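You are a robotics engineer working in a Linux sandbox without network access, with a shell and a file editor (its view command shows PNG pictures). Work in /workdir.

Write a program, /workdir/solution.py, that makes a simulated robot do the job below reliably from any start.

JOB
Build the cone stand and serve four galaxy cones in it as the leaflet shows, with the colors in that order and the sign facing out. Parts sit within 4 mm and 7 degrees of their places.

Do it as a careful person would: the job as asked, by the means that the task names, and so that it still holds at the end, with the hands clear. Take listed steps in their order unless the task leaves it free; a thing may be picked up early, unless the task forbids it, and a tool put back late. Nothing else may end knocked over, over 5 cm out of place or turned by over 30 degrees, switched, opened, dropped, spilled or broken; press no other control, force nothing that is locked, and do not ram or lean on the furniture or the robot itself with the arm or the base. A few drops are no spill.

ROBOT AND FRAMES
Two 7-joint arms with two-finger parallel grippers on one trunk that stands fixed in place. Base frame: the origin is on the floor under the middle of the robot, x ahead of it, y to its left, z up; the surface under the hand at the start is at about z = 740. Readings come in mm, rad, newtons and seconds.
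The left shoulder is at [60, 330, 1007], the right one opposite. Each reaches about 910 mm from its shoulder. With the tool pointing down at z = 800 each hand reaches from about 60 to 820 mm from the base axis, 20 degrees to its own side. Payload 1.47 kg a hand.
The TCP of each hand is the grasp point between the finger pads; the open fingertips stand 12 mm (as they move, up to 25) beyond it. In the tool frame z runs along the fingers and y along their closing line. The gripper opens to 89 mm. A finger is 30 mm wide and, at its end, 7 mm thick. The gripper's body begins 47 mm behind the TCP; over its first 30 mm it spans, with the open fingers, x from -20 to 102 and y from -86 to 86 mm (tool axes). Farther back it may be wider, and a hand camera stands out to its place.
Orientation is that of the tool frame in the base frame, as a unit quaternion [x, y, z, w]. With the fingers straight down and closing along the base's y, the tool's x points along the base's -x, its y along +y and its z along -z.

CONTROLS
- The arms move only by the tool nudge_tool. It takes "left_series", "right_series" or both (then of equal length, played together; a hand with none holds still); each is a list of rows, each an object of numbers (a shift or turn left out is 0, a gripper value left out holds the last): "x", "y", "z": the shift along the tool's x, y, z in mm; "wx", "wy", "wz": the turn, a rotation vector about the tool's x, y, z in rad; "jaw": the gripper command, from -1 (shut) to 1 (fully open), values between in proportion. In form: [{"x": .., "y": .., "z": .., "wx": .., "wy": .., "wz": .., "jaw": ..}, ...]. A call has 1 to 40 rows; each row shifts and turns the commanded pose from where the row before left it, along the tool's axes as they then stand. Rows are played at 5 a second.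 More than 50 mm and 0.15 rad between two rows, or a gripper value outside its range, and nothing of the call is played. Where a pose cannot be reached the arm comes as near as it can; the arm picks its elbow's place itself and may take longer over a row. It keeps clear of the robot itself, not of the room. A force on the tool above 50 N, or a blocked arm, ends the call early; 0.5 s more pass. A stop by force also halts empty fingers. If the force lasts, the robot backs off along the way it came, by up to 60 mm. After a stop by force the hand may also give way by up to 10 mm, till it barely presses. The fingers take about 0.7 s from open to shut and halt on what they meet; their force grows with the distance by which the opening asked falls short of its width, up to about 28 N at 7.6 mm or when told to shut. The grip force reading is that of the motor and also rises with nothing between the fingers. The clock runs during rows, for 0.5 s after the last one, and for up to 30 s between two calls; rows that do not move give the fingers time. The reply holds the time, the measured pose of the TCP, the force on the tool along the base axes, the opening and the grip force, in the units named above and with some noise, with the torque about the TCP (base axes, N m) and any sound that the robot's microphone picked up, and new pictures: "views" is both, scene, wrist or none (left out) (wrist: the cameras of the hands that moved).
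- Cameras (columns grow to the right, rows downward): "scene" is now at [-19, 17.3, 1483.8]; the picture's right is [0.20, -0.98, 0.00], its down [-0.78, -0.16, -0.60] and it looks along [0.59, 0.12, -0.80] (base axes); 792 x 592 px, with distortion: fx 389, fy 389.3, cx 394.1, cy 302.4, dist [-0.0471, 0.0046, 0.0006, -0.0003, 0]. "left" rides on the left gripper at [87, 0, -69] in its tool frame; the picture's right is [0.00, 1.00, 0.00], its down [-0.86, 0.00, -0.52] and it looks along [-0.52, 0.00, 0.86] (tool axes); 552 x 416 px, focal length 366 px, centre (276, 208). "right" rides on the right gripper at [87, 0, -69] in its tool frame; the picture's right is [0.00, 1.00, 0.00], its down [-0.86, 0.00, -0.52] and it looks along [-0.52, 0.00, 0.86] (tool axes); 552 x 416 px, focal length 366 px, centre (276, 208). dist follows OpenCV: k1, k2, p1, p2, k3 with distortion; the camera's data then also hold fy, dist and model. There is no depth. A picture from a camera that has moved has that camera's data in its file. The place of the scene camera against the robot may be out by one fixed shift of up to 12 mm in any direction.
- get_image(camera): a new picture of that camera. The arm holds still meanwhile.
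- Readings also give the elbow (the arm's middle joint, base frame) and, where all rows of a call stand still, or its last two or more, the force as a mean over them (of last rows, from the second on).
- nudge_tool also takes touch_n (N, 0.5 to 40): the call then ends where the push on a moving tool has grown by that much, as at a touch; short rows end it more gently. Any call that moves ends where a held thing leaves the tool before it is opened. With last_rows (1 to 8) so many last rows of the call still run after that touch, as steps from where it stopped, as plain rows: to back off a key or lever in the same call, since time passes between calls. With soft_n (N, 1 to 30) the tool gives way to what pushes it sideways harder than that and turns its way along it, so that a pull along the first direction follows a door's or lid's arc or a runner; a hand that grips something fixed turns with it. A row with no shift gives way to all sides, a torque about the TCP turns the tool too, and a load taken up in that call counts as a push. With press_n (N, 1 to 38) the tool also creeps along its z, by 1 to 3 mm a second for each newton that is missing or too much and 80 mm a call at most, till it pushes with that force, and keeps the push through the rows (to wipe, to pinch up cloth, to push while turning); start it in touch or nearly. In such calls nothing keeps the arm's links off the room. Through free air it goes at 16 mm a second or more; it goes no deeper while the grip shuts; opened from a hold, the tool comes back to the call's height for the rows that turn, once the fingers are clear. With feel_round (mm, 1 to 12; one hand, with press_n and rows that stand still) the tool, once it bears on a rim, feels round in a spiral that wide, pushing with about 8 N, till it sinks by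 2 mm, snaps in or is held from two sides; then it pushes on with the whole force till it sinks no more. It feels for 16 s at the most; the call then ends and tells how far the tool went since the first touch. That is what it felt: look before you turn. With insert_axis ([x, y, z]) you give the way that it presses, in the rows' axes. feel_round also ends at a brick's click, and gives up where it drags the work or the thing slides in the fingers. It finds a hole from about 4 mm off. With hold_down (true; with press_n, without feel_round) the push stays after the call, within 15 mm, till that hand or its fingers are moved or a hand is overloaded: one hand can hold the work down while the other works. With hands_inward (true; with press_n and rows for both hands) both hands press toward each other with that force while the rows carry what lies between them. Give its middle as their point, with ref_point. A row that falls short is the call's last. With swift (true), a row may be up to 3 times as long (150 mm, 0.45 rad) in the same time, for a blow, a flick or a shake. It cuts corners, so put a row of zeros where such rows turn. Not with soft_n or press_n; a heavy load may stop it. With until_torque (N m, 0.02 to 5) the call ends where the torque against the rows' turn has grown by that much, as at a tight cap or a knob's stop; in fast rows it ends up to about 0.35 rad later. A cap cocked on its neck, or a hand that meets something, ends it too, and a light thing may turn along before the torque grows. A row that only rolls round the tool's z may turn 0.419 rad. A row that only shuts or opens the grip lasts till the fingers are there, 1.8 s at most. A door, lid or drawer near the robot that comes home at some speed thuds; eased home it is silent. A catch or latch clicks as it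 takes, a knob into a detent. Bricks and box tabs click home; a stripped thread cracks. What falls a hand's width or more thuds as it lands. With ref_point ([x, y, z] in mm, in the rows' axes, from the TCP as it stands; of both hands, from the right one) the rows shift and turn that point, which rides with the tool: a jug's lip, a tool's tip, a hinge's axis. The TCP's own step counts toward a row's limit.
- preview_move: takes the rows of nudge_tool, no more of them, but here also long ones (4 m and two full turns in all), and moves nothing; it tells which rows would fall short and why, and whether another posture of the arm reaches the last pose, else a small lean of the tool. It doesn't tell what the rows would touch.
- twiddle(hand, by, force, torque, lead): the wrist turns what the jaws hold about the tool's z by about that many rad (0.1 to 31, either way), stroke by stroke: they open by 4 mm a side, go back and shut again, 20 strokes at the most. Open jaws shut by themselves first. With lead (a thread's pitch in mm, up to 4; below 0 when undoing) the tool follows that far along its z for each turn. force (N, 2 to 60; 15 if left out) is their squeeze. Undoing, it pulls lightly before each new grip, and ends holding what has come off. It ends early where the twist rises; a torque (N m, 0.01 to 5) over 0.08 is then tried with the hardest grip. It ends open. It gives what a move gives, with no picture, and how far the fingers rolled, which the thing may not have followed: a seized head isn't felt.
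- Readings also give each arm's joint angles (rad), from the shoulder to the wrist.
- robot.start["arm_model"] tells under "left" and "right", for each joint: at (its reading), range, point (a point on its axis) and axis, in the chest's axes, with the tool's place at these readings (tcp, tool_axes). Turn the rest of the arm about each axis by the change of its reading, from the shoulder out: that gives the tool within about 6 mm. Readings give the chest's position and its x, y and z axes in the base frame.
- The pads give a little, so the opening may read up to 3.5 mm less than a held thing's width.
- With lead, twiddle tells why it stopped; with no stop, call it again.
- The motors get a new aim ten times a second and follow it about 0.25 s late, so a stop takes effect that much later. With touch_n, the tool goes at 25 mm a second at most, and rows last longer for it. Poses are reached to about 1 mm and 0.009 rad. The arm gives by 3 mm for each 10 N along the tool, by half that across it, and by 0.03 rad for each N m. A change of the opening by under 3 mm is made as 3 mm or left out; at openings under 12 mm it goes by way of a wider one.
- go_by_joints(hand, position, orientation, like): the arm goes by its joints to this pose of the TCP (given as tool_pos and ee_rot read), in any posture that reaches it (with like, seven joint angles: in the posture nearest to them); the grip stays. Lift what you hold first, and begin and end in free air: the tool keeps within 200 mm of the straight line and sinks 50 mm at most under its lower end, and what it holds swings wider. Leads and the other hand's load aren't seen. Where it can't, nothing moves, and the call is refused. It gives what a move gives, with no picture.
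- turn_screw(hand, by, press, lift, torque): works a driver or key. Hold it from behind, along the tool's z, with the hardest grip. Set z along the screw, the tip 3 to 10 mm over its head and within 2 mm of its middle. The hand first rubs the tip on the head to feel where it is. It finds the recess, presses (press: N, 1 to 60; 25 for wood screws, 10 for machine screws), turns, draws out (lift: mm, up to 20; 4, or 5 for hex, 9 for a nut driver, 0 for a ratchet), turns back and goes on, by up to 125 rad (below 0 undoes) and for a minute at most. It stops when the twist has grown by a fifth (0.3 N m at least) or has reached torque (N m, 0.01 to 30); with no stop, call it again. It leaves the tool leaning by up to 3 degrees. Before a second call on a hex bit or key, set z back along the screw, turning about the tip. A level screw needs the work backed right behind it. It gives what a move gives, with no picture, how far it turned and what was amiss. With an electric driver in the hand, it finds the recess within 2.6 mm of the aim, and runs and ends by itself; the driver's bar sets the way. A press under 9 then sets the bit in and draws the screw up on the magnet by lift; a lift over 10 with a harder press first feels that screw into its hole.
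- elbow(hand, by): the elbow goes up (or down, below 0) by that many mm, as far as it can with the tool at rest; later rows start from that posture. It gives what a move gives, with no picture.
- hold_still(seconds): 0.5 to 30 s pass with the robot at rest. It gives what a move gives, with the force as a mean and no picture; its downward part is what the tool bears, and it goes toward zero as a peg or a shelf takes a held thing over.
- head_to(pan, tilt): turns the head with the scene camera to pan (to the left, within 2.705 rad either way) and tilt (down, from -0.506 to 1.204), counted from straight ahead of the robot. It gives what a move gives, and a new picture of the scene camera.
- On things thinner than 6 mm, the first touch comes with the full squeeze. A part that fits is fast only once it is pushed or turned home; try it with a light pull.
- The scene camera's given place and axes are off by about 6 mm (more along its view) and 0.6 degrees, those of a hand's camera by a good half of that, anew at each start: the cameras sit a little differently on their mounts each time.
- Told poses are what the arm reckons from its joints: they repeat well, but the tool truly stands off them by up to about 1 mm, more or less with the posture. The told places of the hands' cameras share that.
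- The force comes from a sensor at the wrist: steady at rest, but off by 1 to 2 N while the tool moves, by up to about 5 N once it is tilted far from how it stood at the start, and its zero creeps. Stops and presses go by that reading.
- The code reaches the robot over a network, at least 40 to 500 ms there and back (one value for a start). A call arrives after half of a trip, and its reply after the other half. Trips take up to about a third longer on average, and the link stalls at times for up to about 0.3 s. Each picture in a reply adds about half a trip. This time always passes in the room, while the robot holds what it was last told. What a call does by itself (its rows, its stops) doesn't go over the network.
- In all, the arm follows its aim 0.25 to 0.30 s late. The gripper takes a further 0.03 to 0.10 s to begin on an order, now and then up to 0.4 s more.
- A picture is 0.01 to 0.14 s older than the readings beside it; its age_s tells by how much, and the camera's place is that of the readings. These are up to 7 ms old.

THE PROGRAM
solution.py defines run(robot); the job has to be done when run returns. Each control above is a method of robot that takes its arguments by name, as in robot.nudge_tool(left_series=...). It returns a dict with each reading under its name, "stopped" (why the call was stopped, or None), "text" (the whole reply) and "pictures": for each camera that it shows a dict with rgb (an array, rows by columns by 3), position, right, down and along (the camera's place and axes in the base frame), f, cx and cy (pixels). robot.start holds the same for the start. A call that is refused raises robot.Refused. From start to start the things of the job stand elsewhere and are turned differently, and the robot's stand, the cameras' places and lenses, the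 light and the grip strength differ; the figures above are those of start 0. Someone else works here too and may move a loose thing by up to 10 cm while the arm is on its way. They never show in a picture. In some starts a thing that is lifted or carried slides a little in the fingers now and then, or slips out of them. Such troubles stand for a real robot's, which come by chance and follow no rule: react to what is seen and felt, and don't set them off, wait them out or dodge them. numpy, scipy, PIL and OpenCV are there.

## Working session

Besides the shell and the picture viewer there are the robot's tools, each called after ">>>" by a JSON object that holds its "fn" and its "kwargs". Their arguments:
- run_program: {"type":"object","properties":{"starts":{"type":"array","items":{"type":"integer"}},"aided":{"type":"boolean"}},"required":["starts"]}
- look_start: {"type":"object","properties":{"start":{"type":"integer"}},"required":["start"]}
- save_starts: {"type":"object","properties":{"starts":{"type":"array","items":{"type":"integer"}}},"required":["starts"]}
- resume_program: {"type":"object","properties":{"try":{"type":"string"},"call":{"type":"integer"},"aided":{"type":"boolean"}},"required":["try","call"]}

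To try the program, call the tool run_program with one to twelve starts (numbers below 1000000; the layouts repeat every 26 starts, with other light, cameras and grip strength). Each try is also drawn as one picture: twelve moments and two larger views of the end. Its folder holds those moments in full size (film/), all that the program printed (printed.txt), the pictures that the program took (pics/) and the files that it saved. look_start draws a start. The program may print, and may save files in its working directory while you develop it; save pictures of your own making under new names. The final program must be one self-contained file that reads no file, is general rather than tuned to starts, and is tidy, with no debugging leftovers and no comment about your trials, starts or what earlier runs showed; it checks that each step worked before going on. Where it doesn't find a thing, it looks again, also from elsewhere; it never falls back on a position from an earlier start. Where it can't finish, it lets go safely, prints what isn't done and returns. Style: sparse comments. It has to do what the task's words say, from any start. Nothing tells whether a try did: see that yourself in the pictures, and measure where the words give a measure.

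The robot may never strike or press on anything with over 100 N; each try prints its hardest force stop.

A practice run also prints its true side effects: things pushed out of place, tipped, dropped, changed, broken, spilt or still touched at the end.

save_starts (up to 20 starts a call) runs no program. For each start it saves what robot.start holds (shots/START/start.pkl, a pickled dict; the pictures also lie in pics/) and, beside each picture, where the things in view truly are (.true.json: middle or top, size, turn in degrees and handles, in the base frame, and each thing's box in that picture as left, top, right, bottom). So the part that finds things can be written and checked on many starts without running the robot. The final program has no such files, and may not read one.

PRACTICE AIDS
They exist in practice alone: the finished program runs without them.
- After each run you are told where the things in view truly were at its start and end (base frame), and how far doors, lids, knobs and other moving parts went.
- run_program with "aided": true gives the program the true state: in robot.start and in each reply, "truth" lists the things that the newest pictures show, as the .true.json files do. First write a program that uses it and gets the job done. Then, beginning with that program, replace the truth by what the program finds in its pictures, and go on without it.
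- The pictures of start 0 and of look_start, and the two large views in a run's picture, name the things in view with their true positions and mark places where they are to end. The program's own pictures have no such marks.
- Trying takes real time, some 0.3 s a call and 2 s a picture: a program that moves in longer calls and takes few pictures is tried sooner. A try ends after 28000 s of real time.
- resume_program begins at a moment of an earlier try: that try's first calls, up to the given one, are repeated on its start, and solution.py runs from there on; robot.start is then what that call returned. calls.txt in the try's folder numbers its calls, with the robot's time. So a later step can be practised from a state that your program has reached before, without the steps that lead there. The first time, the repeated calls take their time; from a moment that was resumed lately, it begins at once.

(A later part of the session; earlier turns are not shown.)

```bash
cd /workdir/dev; cat src/e_arm.py src/f_grips.py
```

```text
# ---------------------------------------------------------------- the arms

class Linkage:
    """One arm's kinematics."""

    STRETCH, WRIST_BACK, WRIST_SIDE = 647.5, 247.0, 76.0

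    def __init__(self, start, side):
        model, chest = start["arm_model"][side], pose(np.transpose(start["chest axes"]), start["chest position"])
        self.zero, self.low, self.high = np.array(model["at"]), *(np.array(model["range"]).T + [[0.06], [-0.06]])
        self.low[3], self.low[5], self.high[5], self.high[6] = 0.5, -0.9, 2.3, 2.6
        self.points, self.axes = carry(chest, model["point"]), unit(model["axis"]) @ chest[:3, :3].T
        self.tool = chest @ pose(Rotation.from_matrix(np.transpose(model["tool_axes"])).as_matrix(), model["tcp"])
        self.cross = np.array([np.cross(np.eye(3), axis) for axis in self.axes])
        self.shoulder, self.failed_grips = np.r_[self.points[0, :2], self.points[1, 2]], []

    def doubts(self, T):
        """A cost for poses like those in which a grip has failed."""
        return sum(5 * np.exp(-(np.linalg.norm((T - failed) * [50, 50, 50, 1], axis=(-2, -1)) / 25) ** 2)
                   for failed in self.failed_grips)

    def forward(self, q):
        """The tool's poses, and a point on and the direction of each joint's axis."""
        d = (np.atleast_2d(q) - self.zero)[:, :, None, None]
        turns = np.eye(3) + np.sin(d) * self.cross + (1 - np.cos(d)) * (self.cross @ self.cross)
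        R, t, points, axes = np.tile(np.eye(3), (len(d), 1, 1)), 0, [], []
        for j in range(7):
            points.append(R @ self.points[j] + t)
            axes.append(R @ self.axes[j])
            R = R @ turns[:, j]
            t = points[-1] - R @ self.points[j]
        return pose(R, t) @ self.tool, np.stack(points, 1), np.stack(axes, 1)

    def spare(self, T):
        """How much farther the arm could stretch at these poses."""
        z = T[..., :3, 2]
        d = T[..., :3, 3] - self.WRIST_BACK * z - self.shoulder
        along = (d * z).sum(-1)
        return self.STRETCH - np.hypot(along, np.linalg.norm(d - along[..., None] * z, axis=-1) - self.WRIST_SIDE)

    def solve(self, T, seed=None):
        """Joint angles for the poses with the elbow up, and whether they reach them."""
        T = T.reshape(-1, 4, 4)
        if seed is None:
            q = np.tile([0, 0.3, 0, 1.4, 0, 1.2, 0], (len(T), 1))
            q[:, 0] = np.radians(heading(T[:, :3, 3] - self.WRIST_BACK * T[:, :3, 2] - self.shoulder))
            q[:, 0] *= np.sign(self.axes[0, 2])
        else:
            q = np.array(np.broadcast_to(seed, (len(T), 7)))
        for i in range(24):
            now, points, axes = self.forward(q)
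            if i == 0:
                x = T[:, :3, 0]
                q[:, 6] += np.arctan2((np.cross(now[:, :3, 0], x) * axes[:, 6]).sum(1), (now[:, :3, 0] * x).sum(1))
                continue
            spin = Rotation.from_matrix(T[:, :3, :3] @ np.swapaxes(now[:, :3, :3], 1, 2)).as_rotvec()
            miss = np.c_[T[:, :3, 3] - now[:, :3, 3], 250 * spin]
            size = np.linalg.norm(miss, axis=1)
            Jt = np.concatenate([np.cross(axes, now[:, None, :3, 3] - points), 250 * axes], 2)
            J = np.swapaxes(Jt, 1, 2)
            ease = -q * [0, 0, 0.3, 0, 0.05, 0, 0] * (i < 15)
            wanted = miss * np.minimum(1, 120 / (size[:, None] + 1e-9)) - (J @ ease[..., None])[..., 0]
            damping = np.eye(6) * (20 + 15 * size[:, None, None])
            q = q + ease + (Jt @ np.linalg.solve(J @ Jt + damping, wanted[..., None]))[..., 0]
            q[:, :6] = np.clip(q[:, :6], self.low[:6], self.high[:6])
        q[:, 6] = (q[:, 6] + np.pi) % (2 * np.pi) - np.pi
        return q, (size < 1.0) & (np.abs(q[:, 6]) < self.high[6])

    def balls(self, q):
        """Centres and radii of balls that fill the arm from the gripper to the elbow."""
        T, points, axes = self.forward(q)
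        tool, z, hinge = T[:, :3, 3], T[:, :3, 2], axes[:, 5]
        neck = tool - self.WRIST_BACK * z
        wrist = points[:, 5] - hinge * ((points[:, 5] - neck) * hinge).sum(1)[:, None]
        elbow = points[:, 3] - axes[:, 3] * ((points[:, 3] - points[:, 2]) * axes[:, 3]).sum(1)[:, None]
        forearm = axes[:, 4] * np.sign((axes[:, 4] * (elbow - wrist)).sum(1))[:, None]
        balls = ([(tool - back * z, 41) for back in (175, 215, 255)] + [((neck + wrist) / 2, 43)]
                 + [(wrist + side * hinge, 43) for side in (-28, 28)] + [(wrist + 50 * forearm + 22 * hinge, 48)]
                 + [(wrist + along * forearm, 52) for along in range(100, 301, 50)] + [(elbow, 70)])
        return np.stack([centre for centre, _ in balls], 1), np.array([radius for _, radius in balls])

    def room(self, q, things):
        centres, radii = self.balls(q)
        return (clearance(centres, things, 90.0) - radii).min(1)


def between(A, B, step=10.0, degrees=5.0):
    """Poses along the straight way from A to B, without A."""
    d = Rotation.from_matrix(A[:3, :3].T @ B[:3, :3]).as_rotvec()
    count = int(max(1, np.ceil(distance(A, B) / step), np.ceil(np.degrees(np.linalg.norm(d)) / degrees)))
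    t = np.arange(1, count + 1)[:, None] / count
    return pose(A[:3, :3] @ Rotation.from_rotvec(d * t).as_matrix(), A[:3, 3] + (B - A)[:3, 3] * t)


class Arm(Linkage):
    def __init__(self, robot, side, readings):
        super().__init__(robot.start, side)
        self.robot, self.side, self.readings = robot, side, readings
        self.mount, self.asked, self.load, self.load_view = np.eye(4), OPEN, None, None

    def read(self, name):
        return np.array(self.readings[f"{self.side}_{name}"], float)

    @property
    def T(self):
        return pose(Rotation.from_quat(self.read("ee_rot")).as_matrix(), self.read("tool_pos"))

    @property
    def q(self):
        return self.read("joint angles")

    @property
    def gap(self):
        return float(self.read("finger_gap"))

    def call(self, control, **arguments):
        """Runs a control and returns why it was stopped, if it was."""
        try:
            reply = getattr(self.robot, control)(**arguments)
        except self.robot.Refused as refusal:
            raise Trouble(f"{control} was refused: {refusal}")
        self.readings.update(reply)
        if self.load and self.gap < self.asked + 0.8:
            lost, self.load = self.load, None
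            raise Trouble(f"the {lost} is no longer in the {self.side} hand")
        return reply["stopped"]

    def play(self, rows, **options):
        for i in range(0, len(rows), 40):
            stopped = self.call("nudge_tool", **{f"{self.side}_series": rows[i:i + 40]}, **options)
            if stopped:
                return stopped

    def follow(self, poses, **options):
        steps = [untwist(inverse(a) @ b) for a, b in zip([self.T, *poses], poses)]
        return self.play([dict(zip(("x", "y", "z", "wx", "wy", "wz"), step.tolist())) for step in steps], **options)

    def slide(self, T, step=10.0, **options):
        return self.follow(between(self.T, T, step, min(step / 2, 7)), **options)

    def reach(self, T, step=10.0, rough=False, **options):
        """A straight move that ends within a fraction of a millimetre, unless it may be rough."""
        for _ in range(1 if rough else 3):
            if distance(self.T, T) < 0.35 and np.linalg.norm(untwist(inverse(self.T) @ T)[3:]) < 0.005:
                break
            stopped = self.slide(T, step, **options)
            if stopped and distance(self.T, T) < 2:
                break
            if stopped:
                raise Trouble(f"the {self.side} hand was stopped: {stopped}")
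        if distance(self.T, T) > (8 if rough else 2.5):
            raise Trouble(f"the {self.side} hand fell short by {distance(self.T, T):.0f} mm")

    @property
    def carried(self):
        """The load at its place in the room."""
        return self.load.at(self.T @ self.load.T)

    def open_to(self, gap):
        self.asked = gap
        self.play([{"jaw": float(np.clip(2 * gap / OPEN - 1, -1, 1))}, {}, {}])

    def look(self):
        self.call("hold_still", seconds=0.5)
        return View(self.robot.get_image(camera=self.side)["pictures"][self.side], self.mount, self.side, self.gap)

    def path_room(self, q, things, gap, load):
        """The room round the hand, the arm and the load at each of these postures."""
        T = self.forward(q)[0]
        room = np.minimum(hand_room(T, gap, things), self.room(q, things) + 10)
        if load is not None:
            room = np.minimum(room, clearance(carry(T @ load.T, load.model.shell), things).min(1))
        return room

    def raised(self, q, level, pull, gap, load):
        """The posture with the tool turned as in q, but with hand and load above a level and nearer to the shoulder."""
        T = self.forward(q)[0][0]
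        points = hand_skin(gap) if load is None else np.vstack([hand_skin(gap), carry(load.T, load.model.shell)])
        rise, inward = max(0, level - carry(T, points)[:, 2].min()), unit((self.shoulder - T[:3, 3]) * [1, 1, 0])
        for extra in range(0, 200, 10):
            high = moved(T, UP * rise + inward * (pull + extra))
            if self.spare(high) > min(self.spare(T), 15) - 1:
                break
        return self.solve(high, q)[0][0]

    def route(self, start, goal, things, gap, load):
        """Postures along a clear way from one posture to another, or None."""
        for level, pull in [(855, 0), (900, 0), (900, 70), (970, 0), (970, 90), (1040, 0), (1040, 120), (0, 0)]:
            corners = [start, *[self.raised(q, level, pull, gap, load) for q in (start, goal)], goal]
            path = np.vstack([start] + [np.linspace(a, b, 2 + int(np.abs(b - a) @ [30, 30, 24, 24, 12, 12, 6]))[1:]
                                        for a, b in zip(corners, corners[1:])])
            room, T = self.path_room(path, things, gap, load), self.forward(path)[0]
            needed = np.minimum(room[0] + distance(T, T[0]) / 10, room[-1] + distance(T, T[-1]) / 10) - 2
            if (room >= np.minimum(needed, 14)).all():
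                return path
        return None

    def travel(self, choices, things):
        """Takes the hand to the first of some poses to which there is a clear way."""
        for T in np.reshape(choices, (-1, 4, 4)):
            goal, reached = self.solve(T)
            path = self.route(self.q, goal[0], things, self.gap, self.load) if reached[0] else None
            if path is not None:
                break
        else:
            raise NoWay(f"there is no clear way for the {self.side} hand")
        poses = self.forward(path)[0]
        poses, rows = [*(poses @ inverse(poses[0]) @ self.T)[1:-1], T], [self.T]
        for here, after in zip(poses, [*poses[1:], None]):
            if after is None or len(between(rows[-1], after, 36, 7.5)) > 1:
                rows.extend(between(rows[-1], here, 36, 7.5))
        stopped = self.follow(rows[1:])
        if stopped:
            raise Trouble(f"the {self.side} hand was stopped: {stopped}")
        sag = self.balls(goal)[0][0, -1, 2] - self.balls(self.q)[0][0, -1, 2]
        if sag > 25:
            self.call("elbow", hand=self.side, by=float(sag))
        if distance(self.T, T) > 3:
            self.reach(T)

    def swing(self, T):
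        """Goes by the joints to a pose high above the table, in the usual posture."""
        self.call("go_by_joints", hand=self.side, position=T[:3, 3].tolist(), like=self.solve(T)[0][0].tolist(),
                  orientation=Rotation.from_matrix(T[:3, :3]).as_quat().tolist())
# ---------------------------------------------------------------- grips

LEAST_PLAY, HOVER = 6.0, 24.0
LOOKS = (100.0, 45.0)
# How far a part goes into its seat.
DEPTH = {"sign": 10, "pillar": 9, "rail": 9, "cone": 86, "ball": 9, "wafer": 26}


def pinches(contacts, pitches, depths, best_pitch, offsets=(0,), sides=(np.eye(4),), skews=(0,)):
    """Poses of the fingertips in a thing's frame, with their costs. The fingers come down its z axis, pitched about
    their closing line, and pass a contact (x, z, cost) by a depth."""
    slants = [(turn("x", skew) @ turn("y", -pitch) @ turn("x", 180), abs(pitch - best_pitch) / 30 + abs(skew) / 11)
              for skew in skews for pitch in pitches]
    return [(side @ shift(x, 0, z) @ slant @ shift(offset, 0, depth),
             cost + extra + (depths[0] - depth) / 5 + abs(offset) / 8) for side, (x, z, cost), (slant, extra), depth, offset
            in itertools.product(sides, contacts, slants, depths, offsets)]


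class Grips:
    """The ways to hold a kind of thing: the tool's pose in the thing's frame, the width held and a cost. Slight grips
    serve only to bring a thing nearer. spins are the turns that leave the thing as it is, and play is how much wider
    the fingers open to take it."""

    def __init__(self, kind, play, spin, firm, slight=()):
        thing, rows = Thing(kind, np.eye(4)), []
        skin = np.vstack([solid.skin(1.5) for solid in thing.model.solids])
        for i, (tip, cost) in enumerate([*firm, *slight]):
            x, y, z = carry(inverse(tip), skin).T
            held = np.flatnonzero((np.abs(x) < 15) & (np.abs(z + 20) < 18.5))
            if len(held) < 3:
                continue
            ends = held[[y[held].argmin(), y[held].argmax()]]
            width = np.ptp(y[ends])
            T = tip @ shift(0, y[ends].mean(), -fingertip(width))
            if i >= len(firm) and kind not in FLAT:
                # Pads that end short of the thickest place may squeeze the thing out.
                cost += (180 - angle(*skin[ends, :2])) / 4
            if cost < 32 and thing.gap(carry(T, hand_skin(width + 5))).min() > 0:
                rows.append((T, width, cost, i < len(firm)))
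        self.T, self.width, self.cost, self.firm = map(np.array, zip(*rows))
        self.play, self.spins = play, turn("z", np.arange(0, 360, spin))


GRIPS = {
    "sign": Grips("sign", 36, 360, pinches([(0, 15, 0), (-26, 15, 1), (26, 15, 1)], range(-60, 61, 15), (21, 15, 9), 0,
                                           sides=turn("z", [0, 180]))),
    "pillar": Grips("pillar", 20, 10, pinches([(0, 27, 0)], range(-60, 91, 15), (21, 16, 11, 6), 0)),
    "rail": Grips("rail", 16, 180, pinches([(0, 0, 0)], range(-30, 31, 15), (9, 2), 0)),
    "cone": Grips("cone", 14, 5, pinches([(0, 53, 0)], range(-135, 136, 15), (16, 11, 6), 0),
                  pinches([(0, z, 4) for z in range(54, -22, -15)], [*range(-150, -59, 10), *range(60, 151, 10)],
                          (5, 2, -1, -4), 0, (0, -9, 9), skews=(0, -11, 11))),
    "ball": Grips("ball", 16, 5, pinches([(0, -11, 0)], range(-60, 61, 10), (7,), 20, (0, 9)),
                  pinches([(0, -8, 3)], range(35, 61, 5), (4, 1, -2), 20, (0, 6, 11))),
    "wafer": Grips("wafer", 18, 10, pinches([(0, 25, 0)], range(-60, 91, 15), (20, 15, 10, 4), 0)),
    "cone board": Grips("cone board", 20, 360, pinches([(0, 65, 0), (-74, 65, 1), (74, 65, 1)], (-20, 0, 20), (11,), 0,
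                                                       sides=turn("z", [0, 180]))),
}


def squeezed(kind, width):
    """The opening to ask for. Cones and wafers would break under the full squeeze."""
    return {"cone": width - 5.3, "wafer": 8}.get(kind, 0)


def takings(part):
    """The turns under which a grip can be taken, with their costs: rods have two ends, and the sign tips in its
    holder."""
    spins = GRIPS[part.kind].spins
    if part.kind in TWO_ENDED:
        spins = np.concatenate([spins, turn("x", 180) @ spins])
    if part.kind == "sign":
        leans = np.arange(-18, 19, 2)
        return shift(z=-22) @ turn("x", leans) @ shift(z=22), np.abs(leans) / 2
    return spins, np.zeros(len(spins))


def laid(kind):
    """The poses in which a thing may be let go over the origin, with their costs. A cone tips over from its tip."""
    tilts = {"cone": [(78.3, 0), (62, 15), (45, 30)], "pillar": [(0, 0), (90, 0)], "wafer": [(90, 0), (0, 15)]}
    ways = [(turn("z", azimuth) @ turn("y", tilt), cost) for tilt, cost in tilts.get(kind, [(0, 0)])
            for azimuth in range(0, 360, 45 if tilt or kind in FLAT else 360)]
    return [(moved(T, UP * (TABLE - carry(T, MODELS[kind].skin)[:, 2].min())), cost) for T, cost in ways]


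def strain(arm, T):
    """A cost for stretching the arm to each pose."""
    spare = arm.spare(T)
    return np.where((spare > 0) & (T[..., 2, 2] < 0.1), 6 / (2 + np.abs(spare) / 4), np.inf)


def cramp(room):
    """A cost for having so little room round the hand."""
    return np.where(room > 0.7, np.maximum(10 - room, 0) ** 2 / 14, np.inf)


def over_table(poses, gaps):
    """How far the hand stays above the table, for rows of poses with one opening to a row."""
    corners = np.swapaxes(hand_skin(gaps)[:, HAND_CORNERS], 1, 2)
    return (poses[..., 2, :3] @ corners - SKIN_MARGIN[HAND_CORNERS]).min(-1) + poses[..., 2, 3] - TABLE


def awkwardness(arm, poses, widths, play, things, rise=0.0):
    """A cost for having the hand at each pose, coming or going along its fingers, and holding its width at that
    rise above it. Infinite where that can't be done."""
    widths = np.broadcast_to(widths, len(poses))
    cost = np.maximum(strain(arm, poses), strain(arm, moved(poses, UP * rise)))
    room = np.where(cost < np.inf, np.minimum(over_table(poses[:, None], widths + play)[:, 0], 10), 0)
    checks = [(play, back, 0) for back in (0, 20, *LOOKS)] + [(0, 0, up) for up in (0, *np.arange(rise, 10, -35))]
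    for wider, back, up in checks:
        live = room > 0.7
        if live.any():
            at = moved(poses[live], UP * up) @ shift(z=-back)
            room[live] = np.minimum(room[live], hand_room(at, widths[live] + wider, things, 10))
    cost += cramp(room)
    T = poses[cost < np.inf]
    if len(T):
        q, reached = arm.solve(np.concatenate([T, T @ shift(z=-LOOKS[0]), moved(T, UP * max(rise, 20))]))
        links = np.where(reached, arm.room(q, things), 0).reshape(3, -1).min(0)
        ease = np.maximum(15 - links, 0) / 5 + 0.12 * (q[:len(T), [2, 4, 6]] ** 2).sum(1)
        cost[cost < np.inf] += np.where(links > 0, ease, np.inf)
    return cost


def putting(arm, kind, goal, hold, width, things, rise):
    """The tool's poses that put a held thing at a goal, best first, and their costs."""
    spins = GRIPS[kind].spins
    poses = goal @ spins[::1 + len(spins) // 37] @ hold
    cost = awkwardness(arm, poses, width, 8, things, rise)
    order = np.argsort(cost)[:np.sum(cost < np.inf)]
    return poses[order], cost[order]


def way_out(arm, T, part, width, things):
    """Two poses that take a gripped part from where it rests up into free air, or None."""
    upright = abs(part.axis[2]) > 0.94
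    if upright:
        firsts = [part.axis * np.sign(part.axis[2]) * (DEPTH[part.kind] + 6)]
    else:
        firsts = [UP * 12] + [d for length in (15, 30, 50) for d in ring(length, 4, 12)]
    inward = unit((arm.shoulder - T[:3, 3]) * [1, 1, 0])
    points = carry(part.T, part.model.shell)
    least = np.minimum(clearance(points, things), 3) - 1.2
    for first, second in itertools.product(firsts, (UP * 50, UP * 50 + inward * 15, UP * 45 + inward * 40)):
        offsets = np.vstack([np.linspace(0 * first, first, 8)[1:], np.linspace(first, first + second, 14)[1:]])
        poses = moved(T, offsets)
        if (arm.spare(poses).min() > -1 and (clearance(points + offsets[7 * upright:, None], things) > least).all()
                and hand_room(poses, width, things).min() > 0.3):
            return poses[[6, -1]]
    return None


Taking = collections.namedtuple("Taking", "cost arm part hold width spin")


def best_taking(arms, part, things, seat=None, limit=np.inf):
    """A good way to take a part and, if a seat is given, to put it there. None if there is none below the limit."""
    grips, (spins, fuss), best = GRIPS[part.kind], takings(part), None
    usable = grips.firm | (seat is None)
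    holds, widths = grips.T[usable], grips.width[usable]
    poses = part.T @ spins @ holds[:, None]
    low = cramp(np.vstack([over_table(poses[i:i + 300], widths[i:i + 300] + LEAST_PLAY)
                           for i in range(0, len(poses), 300)]))
    for arm in sorted(arms, key=lambda arm: np.linalg.norm(arm.shoulder - part.p)):
        own = grips.cost[usable, None] + fuss + arm.doubts(poses)
        bounds, seating = own + low + strain(arm, poses), {}
        order = np.argsort(bounds, axis=None)[:min(np.sum(bounds < np.inf), 12000)]
        for batch in np.split(order, range(150, len(order), 150)):
            grip, spin = np.unravel_index(batch[bounds.flat[batch] < limit - 2.5], bounds.shape)
            if not len(grip):
                break
            cost = own[grip, spin] + awkwardness(arm, poses[grip, spin], widths[grip], LEAST_PLAY, things)
            for _ in range(30):
                i = cost.argmin()
                g, held = grip[i], part.at(part.T @ spins[spin[i]])
                if cost[i] >= limit:
                    break
                if seat is not None and g not in seating:
                    ways = putting(arm, part.kind, seat, holds[g], widths[g], things, DEPTH[part.kind] + HOVER)
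                    seating[g] = ways[1].min(initial=np.inf)
                total = cost[i] + seating.get(g, 0)
                if total >= limit:
                    cost[grip == g] = np.inf
                elif way_out(arm, held.T @ holds[g], held, widths[g], things) is not None:
                    best, limit = Taking(total, arm, part, holds[g], widths[g], spins[spin[i]]), total
                cost[i] = np.inf
    return best


def viewpoints(arm, target, things, reach, count, tilts=(0, 20, 40)):
    """Tool poses from which the camera sees a thing well, as unlike each other as may be."""
    ways = grid(np.arange(0, 360, 45), tilts, np.arange(0, 360, 45))
    cameras = (pose(p=target.p) @ turn("z", ways[:, 0]) @ turn("y", -ways[:, 1]) @ turn("x", 180)
               @ turn("z", ways[:, 2]) @ shift(0, 0.08 * reach, -reach))
    T = cameras @ inverse(CAMERA)
    cost = awkwardness(arm, T, OPEN, 0, things) + ways[:, 1] / 40
    points, others = carry(target.T, target.model.core[:16]), [thing for thing in things if thing is not target]
    good = np.flatnonzero(cost < 4)
    if not len(good):
        return []
    T, eyes = T[good], cameras[good, :3, 3]
    rays = points[:, None] + unit(eyes[:, None] - points)[:, :, None] * np.arange(12, 150, 5.0)[:, None]
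    cost, chosen = cost[good] + 8 * (clearance(rays, others, 2.0) < 0).any(2).mean(1), []
    for _ in range(count):
        unlike = [np.minimum(angle(T[:, :3, 0], other[:3, 0]) / 35, 2.5) * (target.kind == "base")
                  + np.minimum(angle((other @ CAMERA)[:3, 3] - target.p, eyes - target.p), 35) / 10 for other in chosen]
        chosen.append(T[(cost - np.min(unlike or [0], 0)).argmin()])
    return chosen
```

```bash
cd /workdir/dev; cat src/g_table.py; cat h.py; cat ed.py; cat build.py
```

```text
# ---------------------------------------------------------------- the table

def pointing(x, y, z, azimuth=0, tilt=0):
    """The tool pointing down, or tilted outward, with its camera toward the azimuth."""
    return shift(x, y, z) @ turn("z", azimuth) @ turn("y", -tilt) @ turn("x", 180)


def looking_down(x, y, azimuth):
    return shift(x, y, TABLE + 430) @ turn("z", azimuth - 90) @ turn("x", 180) @ inverse(CAMERA)


PARKED = {"left": pointing(260, 640, 1100, 60), "right": pointing(260, -640, 1100, -60)}
SWEEP = {"left": [(380, 540, 15), (580, 660, 15), (800, 620, 10), (800, 430, 0), (620, 400, 0), (640, 170, 0),
                  (380, 250, 0)],
         "right": [(400, -330, 0), (600, -340, 0), (810, -300, 0), (780, -130, 10), (610, -50, 15), (380, -40, 15)]}
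COUNTS = {"leaflet": 1, "base": 1, "rail": 1, "cone board": 1, "topping board": 1, "sign": 1, "wafer": 4, "ball": 4,
          "cone": 4, "pillar": 2}
# Where the parts go on the base, in the leaflet's order.
SEATS = {"sign": [shift(0, SLOT_Y, 25)], "pillar": [shift(x, ROW_Y, 42) for x in PILLAR_X],
         "rail": [shift(0, ROW_Y, 79)],
         **{kind: [shift(x, ROW_Y, z) for x in CONE_X] for kind, z in [("cone", 56.5), ("ball", 127.5), ("wafer", 162.5)]}}
PLACES = [(kind, slot) for kind in SEATS for slot in range(len(SEATS[kind]))]
# How far a seated part may seem to be off: sideways, in height and in lean. One that isn't home stands much higher.
LEEWAY = {"rail": (5, 3, 1.1), "wafer": (11, 12, 14)}
STANDS_ON = {"rail": "pillar", "ball": "cone"}
HOLDERS = {"sign": ("topping board", [shift(146, -15, 32) @ turn("z", -90)]),
           "wafer": ("topping board", [shift(x, -48, 43.5) for x in WAFER_X]),
           "pillar": ("topping board", [shift(x, -48, 51) for x in BLOCK_X]),
           "cone": ("cone board", [shift(x, 50, 63) for x in RACK_X])}
FLIP = turn("z", 180)
SURE = 0.5


class Table:
    """What is known of the things on the table, and the looking that keeps it true."""

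    def __init__(self, robot):
        readings = dict(robot.start)
        self.robot, self.arms = robot, [Arm(robot, side, readings) for side in HANDS]
        self.things, self.maybe, self.top, self.order = [], [], None, None

    def all(self, *kinds):
        return [thing for thing in self.things if thing.kind in kinds]

    def the(self, kind):
        return self.all(kind)[0]

    def but(self, *things):
        return [thing for thing in self.things if thing not in things]

    def missing(self):
        return [kind for kind, count in COUNTS.items() if len(self.all(kind)) < count]

    def seat(self, kind, slot):
        return self.the("base").T @ SEATS[kind][slot]

    def sitter(self, kind, slot, leeway=None):
        """The part that sits on a seat, if one does."""
        seat = self.seat(kind, slot)
        for part in self.all(kind):
            off, lean = part.p - seat[:3, 3], angle(part.axis, seat[:3, 2])
            lean = min(lean, 180 - lean) if kind in TWO_ENDED else lean
            if kind == "sign":
                lean = max(lean, angle(part.T[:3, 0], seat[:3, 0]))
            near = np.less([np.hypot(*off[:2]), abs(off[2]), lean], leeway or LEEWAY.get(kind, (8, 5.5, 12)))
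            if near.all() and part.colour in (None, self.order[slot]):
                return part
        return None

    def seated(self):
        """The parts that are in place, with their seats."""
        places = PLACES if self.order and self.all("base") else []
        return {self.sitter(*place): self.seat(*place) for place in places if self.sitter(*place)}

    def open_seats(self):
        return [(kind, slot) for kind, slot in PLACES if not self.sitter(kind, slot)]

    def covered(self):
        """The seated parts that bear another one, which hides them."""
        seated = self.seated()
        return [part for part in seated if any(
            STANDS_ON.get(other.kind) == part.kind and (other.kind == "rail" or distance(other.T, part.T) < 85)
            for other in seated)]

    def refit(self, thing, views, hiding=()):
        """A known thing as the views show it, and its score."""
        seat = self.seated().get(thing)
        guess, slack = (thing, 3.0) if seat is None else (thing.at(seat), 1.5)
        return rate(guess, views, [*self.but(thing), *hiding], slack, reaches=(14, 9, 6, 4, 3, 2))

    def correct(self, thing, T):
        """Sets a thing's pose. The base takes along what sits on it."""
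        for part in self.seated() if thing.kind == "base" else ():
            part.T = T @ inverse(thing.T) @ part.T
        thing.T = T

    def use(self, arm):
        """Takes the other hand out of the way."""
        for other in self.arms:
            if other is not arm and distance(other.T, PARKED[other.side]) > 20:
                other.travel(PARKED[other.side], self.things)
        return arm

    def look_from(self, arm, poses):
        self.use(arm).open_to(OPEN)
        views = []
        for T in poses:
            with contextlib.suppress(NoWay):
                arm.travel(T, self.things)
                views.append(arm.look())
        return views

    def nearest(self, thing):
        return min(self.arms, key=lambda arm: np.linalg.norm(arm.shoulder - thing.p))

    def look_at(self, target, reach, count):
        """Views of a thing or a place with the hand that is nearer to it."""
        arm = self.nearest(target)
        return self.look_from(arm, viewpoints(arm, target, self.things, reach, count))

    def sweep(self, aside=(0, 0, 0)):
        return [view for arm in self.arms
                for view in self.look_from(arm, [looking_down(*spot) for spot in np.add(SWEEP[arm.side], aside)])]

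    def survey(self):
        """Looks the whole table over, and measures each hand camera's place against the base."""
        for arm in self.arms:
            arm.swing(PARKED[arm.side])
        scene = View(self.robot.get_image(camera="scene")["pictures"]["scene"], np.eye(4))
        views = self.sweep()
        self.top = table_top(views)
        self.things = search("leaflet", [scene] + views, [], 1, self.top[self.top[:, 0] > 600])
        base = search("base", views, self.things, 1, self.top)[0]
        base = max((rate(guess, views, self.things) for guess in (base, base.at(base.T @ FLIP))), key=score_of)[0]
        self.things.append(base)
        for arm in self.arms[::-1]:
            views += self.look_from(arm, viewpoints(arm, base, self.things, 340, 4, (10, 25, 40)))
            own = [view for view in views if view.side == arm.side]
            arm.mount, base.T = calibrate(base, own)
            for view in own:
                view.remount(arm.mount)
        self.take_stock(views)
        self.read_leaflet(views)

    def read_leaflet(self, views):
        """The order of the colours in the leaflet's view from above, from left to right as seen from the sign."""
        leaflet = self.the("leaflet")
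        readings = []
        for dx, dy in grid(range(-12, 13, 3), range(-9, 10, 3)):
            dots = [tints_on(leaflet, carry(PAGE, ring(6, 1, 8, x + dx, 52 + dy)), views, []) for x in LEAFLET_DOTS]
            if all(len(dot) for dot in dots):
                readings.append(name_colours([np.median(dot, 0) for dot in dots]))
        note("leaflet", *min(readings, key=lambda reading: reading[1]))
        self.order = min(readings, key=lambda reading: reading[1])[0]

    def guesses(self, kind, views):
        """Where a thing of this kind may be: in its holder, on its seat, or wherever the colours suggest."""
        if kind == "cone board":
            under = [frame(UP, rail.T[:3, 0], [*rail.p[:2], TABLE]) for rail in self.all("rail")]
            return [Thing(kind, T @ way @ shift(y=52)) for T in under for way in (np.eye(4), FLIP)]
        holder, places = HOLDERS.get(kind, (None, []))
        poses = [board.T @ place for board in self.all(holder) for place in places]
        poses += [base.T @ seat for base in self.all("base") for seat in SEATS.get(kind, [])]
        masked = {"ball": ["sign"], "cone": ["ball", "cone board", "rail"], "topping board": ["ball"], "leaflet": [],
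                  "base": [], "rail": ["base"], "wafer": ["sign", "cone"]}.get(kind, ["base", "rail", "sign", "wafer", "ball", "cone"])
        lacking = COUNTS[kind] - len(self.all(kind))
        ways = {"base": [np.eye(4), FLIP], "rail": [shift(x) for x in (0, -68, 68)],
                "topping board": [way @ shift(x) for way in (np.eye(4), shift(-20, 40) @ FLIP @ shift(20, -40))
                                  for x in range(-32, 33, 16)]}.get(kind, [np.eye(4)])
        count = 1 if kind in FLAT else 4 + 5 * lacking
        found = search(kind, views, self.all("leaflet", kind, *masked), count, self.top)
        return [Thing(kind, T) for T in poses] + [thing.at(thing.T @ way) for thing in found for way in ways]

    def riders(self, thing):
        """What is fixed to a thing, and helps to tell its pose."""
        if thing.kind == "topping board":
            return [Thing(kind, thing.T @ place) for kind in ("sign", "wafer") for place in HOLDERS[kind][1]
                    if all(distance(part.T, thing.T @ place) < 10 for part in self.all(kind)[:1])]
        return []

    def seek(self, kind, views):
        """Adds the things of a kind that the views show and that aren't known yet."""
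        rated = [rate(guess, views, self.things, riders=self.riders(guess)) for guess in self.guesses(kind, views)]
        for thing, score in sorted(rated, key=score_of, reverse=True):
            inside = carry(thing.T, thing.model.core)
            clash = [other for other in self.all(kind, *SOLID) if np.mean(other.gap(inside) < -1) > 0.15]
            if len(self.all(kind)) < COUNTS[kind] and score and (kind in FLAT or not clash):
                note("seek", thing, score)
                if score > SURE:
                    self.things.append(thing)
                elif score > SURE / 2:
                    self.maybe.append(thing)

    def account(self, views):
        """Brings what is known into line with the views."""
        self.maybe = []
        for thing in self.but(*self.covered()):
            found, score = self.refit(thing, views)
            note("check", thing, found, score)
            if score is not None and score < 0.7 * SURE:
                self.things.remove(thing)
            elif score_of((found, score)) > SURE:
                self.correct(thing, found.T)
        for kind in self.missing():
            self.seek(kind, views)
        balls = self.all("ball")
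        tints = [np.median(tints_on(ball, ball.model.core, views, self.but(ball)), 0) if ball.colour is None
                 else [*COLOURS[ball.colour], 0] for ball in balls]
        for ball, name in zip(balls, name_colours(tints)[0] if balls else ()):
            ball.colour = name

    def take_stock(self, views):
        """Accounts for every thing. What the views don't show is looked for from near by, and all over the table."""
        def closer():
            return [view for thing in self.maybe[:3] for view in self.look_at(thing, 260, 2)]

        for more in (list, closer, self.sweep, closer, lambda: self.sweep((-70, -60, 30)), closer):
            extra = more()
            if extra or more is list:
                views = views + extra
                self.account(views)
            if not self.missing():
                return
        raise Stuck(f"a {self.missing()[0]} could not be found")
import pickle,traceback,io,time as _time
class Rec:
    def __init__(s,r): s.r=r; s.start=r.start; s.Refused=r.Refused; s.log=[]; s.n=0; s.t=0
    def __getattr__(s,n):
        def f(**k):
            try: x=getattr(s.r,n)(**k)
            finally: s.n+=1
            y={a:b for a,b in x.items() if a!='text'}; y['call']=(n,k); y['n']=s.n
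            if x.get('pictures'):
                y['pictures']={c:{**p,'rgb':cv2.imencode('.jpg',p['rgb'],[1,96])[1]} for c,p in x['pictures'].items()}
                s.npic+=1
            s.log.append(y); s.t=x.get('clock',s.t); return x
        return f
    npic=0
_R=None;_J=None;_OUT=open('notes.txt','w');_EV=[];_CK={};_STATE=None
def dump_state(J):
    keep={k:v for k,v in J.__dict__.items() if k not in('robot','arms') and not callable(v)}; pool=[]
    def enc(x):
        if isinstance(x,Thing):
            if x not in pool: pool.append(x)
            return ('THING',pool.index(x))
        if isinstance(x,Arm): return ('ARM',J.arms.index(x))
        if isinstance(x,dict): return {k:enc(v) for k,v in x.items()}
        if isinstance(x,list): return [enc(v) for v in x]
        return x
    rest=enc(keep); arms=[enc({k:getattr(a,k) for k in('mount','asked','load')}) for a in J.arms]
    return pickle.dumps({'things':[{k:v for k,v in t.__dict__.items() if k!='model'} for t in pool],'rest':rest,'arms':arms})
def load_state(J,b):
    d=pickle.loads(b); th=[]
    for x in d['things']:
        t=Thing(x['kind'],x['T']); t.__dict__.update(x); th.append(t)
    def dec(x):
        if isinstance(x,tuple) and len(x)==2 and isinstance(x[0],str) and x[0]=='THING': return th[x[1]]
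        if isinstance(x,tuple) and len(x)==2 and isinstance(x[0],str) and x[0]=='ARM': return J.arms[x[1]]
        if isinstance(x,dict): return {k:dec(v) for k,v in x.items()}
        if isinstance(x,list): return [dec(v) for v in x]
        return x
    J.__dict__.update(dec(d['rest']))
    for a,m in zip(J.arms,d['arms']): a.__dict__.update(dec(m))
def _f(x):
    if isinstance(x,Thing): return f'{x}@{x.p.round(0).astype(int).tolist()}'+(f'^{x.T[:3,2].round(2).tolist()}' if x.T[2,2]<.999 else '')
    if isinstance(x,(float,np.floating)): return f'{x:.2f}'
    if isinstance(x,(np.ndarray,tuple)): return str(np.round(x,1).tolist())
    return str(x)
def _true(t):
    nm={'cone':'waffle','ball':f'{t.colour} ice','base':'stand base'}.get(t.kind,t.kind)
    for r in _R.log[::-1]:
        if r.get('truth'):
            c=[x for x in r['truth'] if nm in x['name']]
            if not c: return ''
            x=min(c,key=lambda x:np.linalg.norm(t.p-x['centre']))
            if np.linalg.norm(t.p-x['centre'])>25: return ' err?'
            return f" err{(t.p-x['centre']).round(1).tolist()} tilt{angle(t.axis,UP):.1f}/{x['tilt']}"
    return ''
def note(*w):
    s=f'[{_R.n} p{_R.npic-1} {_R.t:.0f}s] '
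    if w[0] in('renew','weigh','check','stand'):
        d=w[2].p-w[1].p; s+=f'{w[0]} {w[1]} {w[2].p.round(1).tolist()} d{d.round(1).tolist()} {angle(w[1].axis,w[2].axis):.1f}deg '+' '.join(map(_f,w[3:]))+_true(w[2])
        if w[0]=='check' and (w[3] is None or (w[3]>0.62 and np.linalg.norm(d)<1.5)): return
        _EV.append((w[0],_R.npic-1,w[1].kind,w[1].T.copy(),w[2].T.copy(),[(t.kind,t.T.copy(),t.colour) for t in _J.things if t is not w[1]]))
    elif w[0]=='still':
        s+=f'still {w[1]} {w[1].p.round(1).tolist()} d[0,0,0] 0.0deg 1.0'+_true(w[1]); _EV.append(('weigh',_R.npic-1,w[1].kind,w[1].T.copy(),w[1].T.copy(),[]))
    elif w[0]=='step':
        _CK[_R.n]=dump_state(_J); s+='step '+' '.join(map(_f,w[1:]))
    else: s+=' '.join(map(_f,w))
    _OUT.write(s+'\n'); _OUT.flush()
_run=run
def run(robot):
    global _R,_J
    _R=Rec(robot); t0=_time.process_time()
    init=Job.__init__
    def new_init(s,r):
        global _J
        _J=s; init(s,r)
        if _STATE: _R.n=_STATE[0]; load_state(s,_STATE[1]); s.survey=lambda:None
    Job.__init__=new_init
    try: _run(_R)
    except Exception: print(traceback.format_exc()[-600:]); _OUT.write(traceback.format_exc())
    finally:
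        pickle.dump({'log':_R.log,'mounts':{a.side:a.mount for a in _J.arms},'ev':_EV,'ck':_CK,'world':[(t.kind,t.T,t.colour) for t in _J.things]},open('log.pkl','wb'))
        _OUT.write(f'cpu {_time.process_time()-t0:.0f}\n'); _OUT.flush()
def sub(f,a,b):
    f='/workdir/dev/src/'+[x for x in __import__('os').listdir('/workdir/dev/src') if x.startswith(f+'_')][0]
    s=open(f).read(); assert s.count(a)==1,(f,a,s.count(a)); open(f,'w').write(s.replace(a,b))
def span(f,a,z,b):
    """replace from a up to (not including) z"""
    f='/workdir/dev/src/'+[x for x in __import__('os').listdir('/workdir/dev/src') if x.startswith(f+'_')][0]
    s=open(f).read(); assert s.count(a)==1,(f,a,s.count(a)); i=s.index(a); j=s.index(z,i+1) if z else len(s); open(f,'w').write(s[:i]+b+s[j:])
import glob,sys,pickle
src=''.join(open(f).read().rstrip('\n')+'\n' if i==0 else '\n\n'+open(f).read().strip('\n')+'\n' for i,f in enumerate(sorted(glob.glob('/workdir/dev/src/*.py'))))
for extra in sys.argv[1:]:
    if ':' in extra:
        run,n=extra.split(':'); ck=pickle.load(open(glob.glob(f'/workdir/runs/{run}*/log.pkl')[0],'rb'))['ck']
        src+=f'\n_STATE=({n},{ck[int(n)]!r})\n'
    else: src+='\n\n'+open('/workdir/dev/'+extra).read()
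open('/workdir/solution.py','w').write(src)
```

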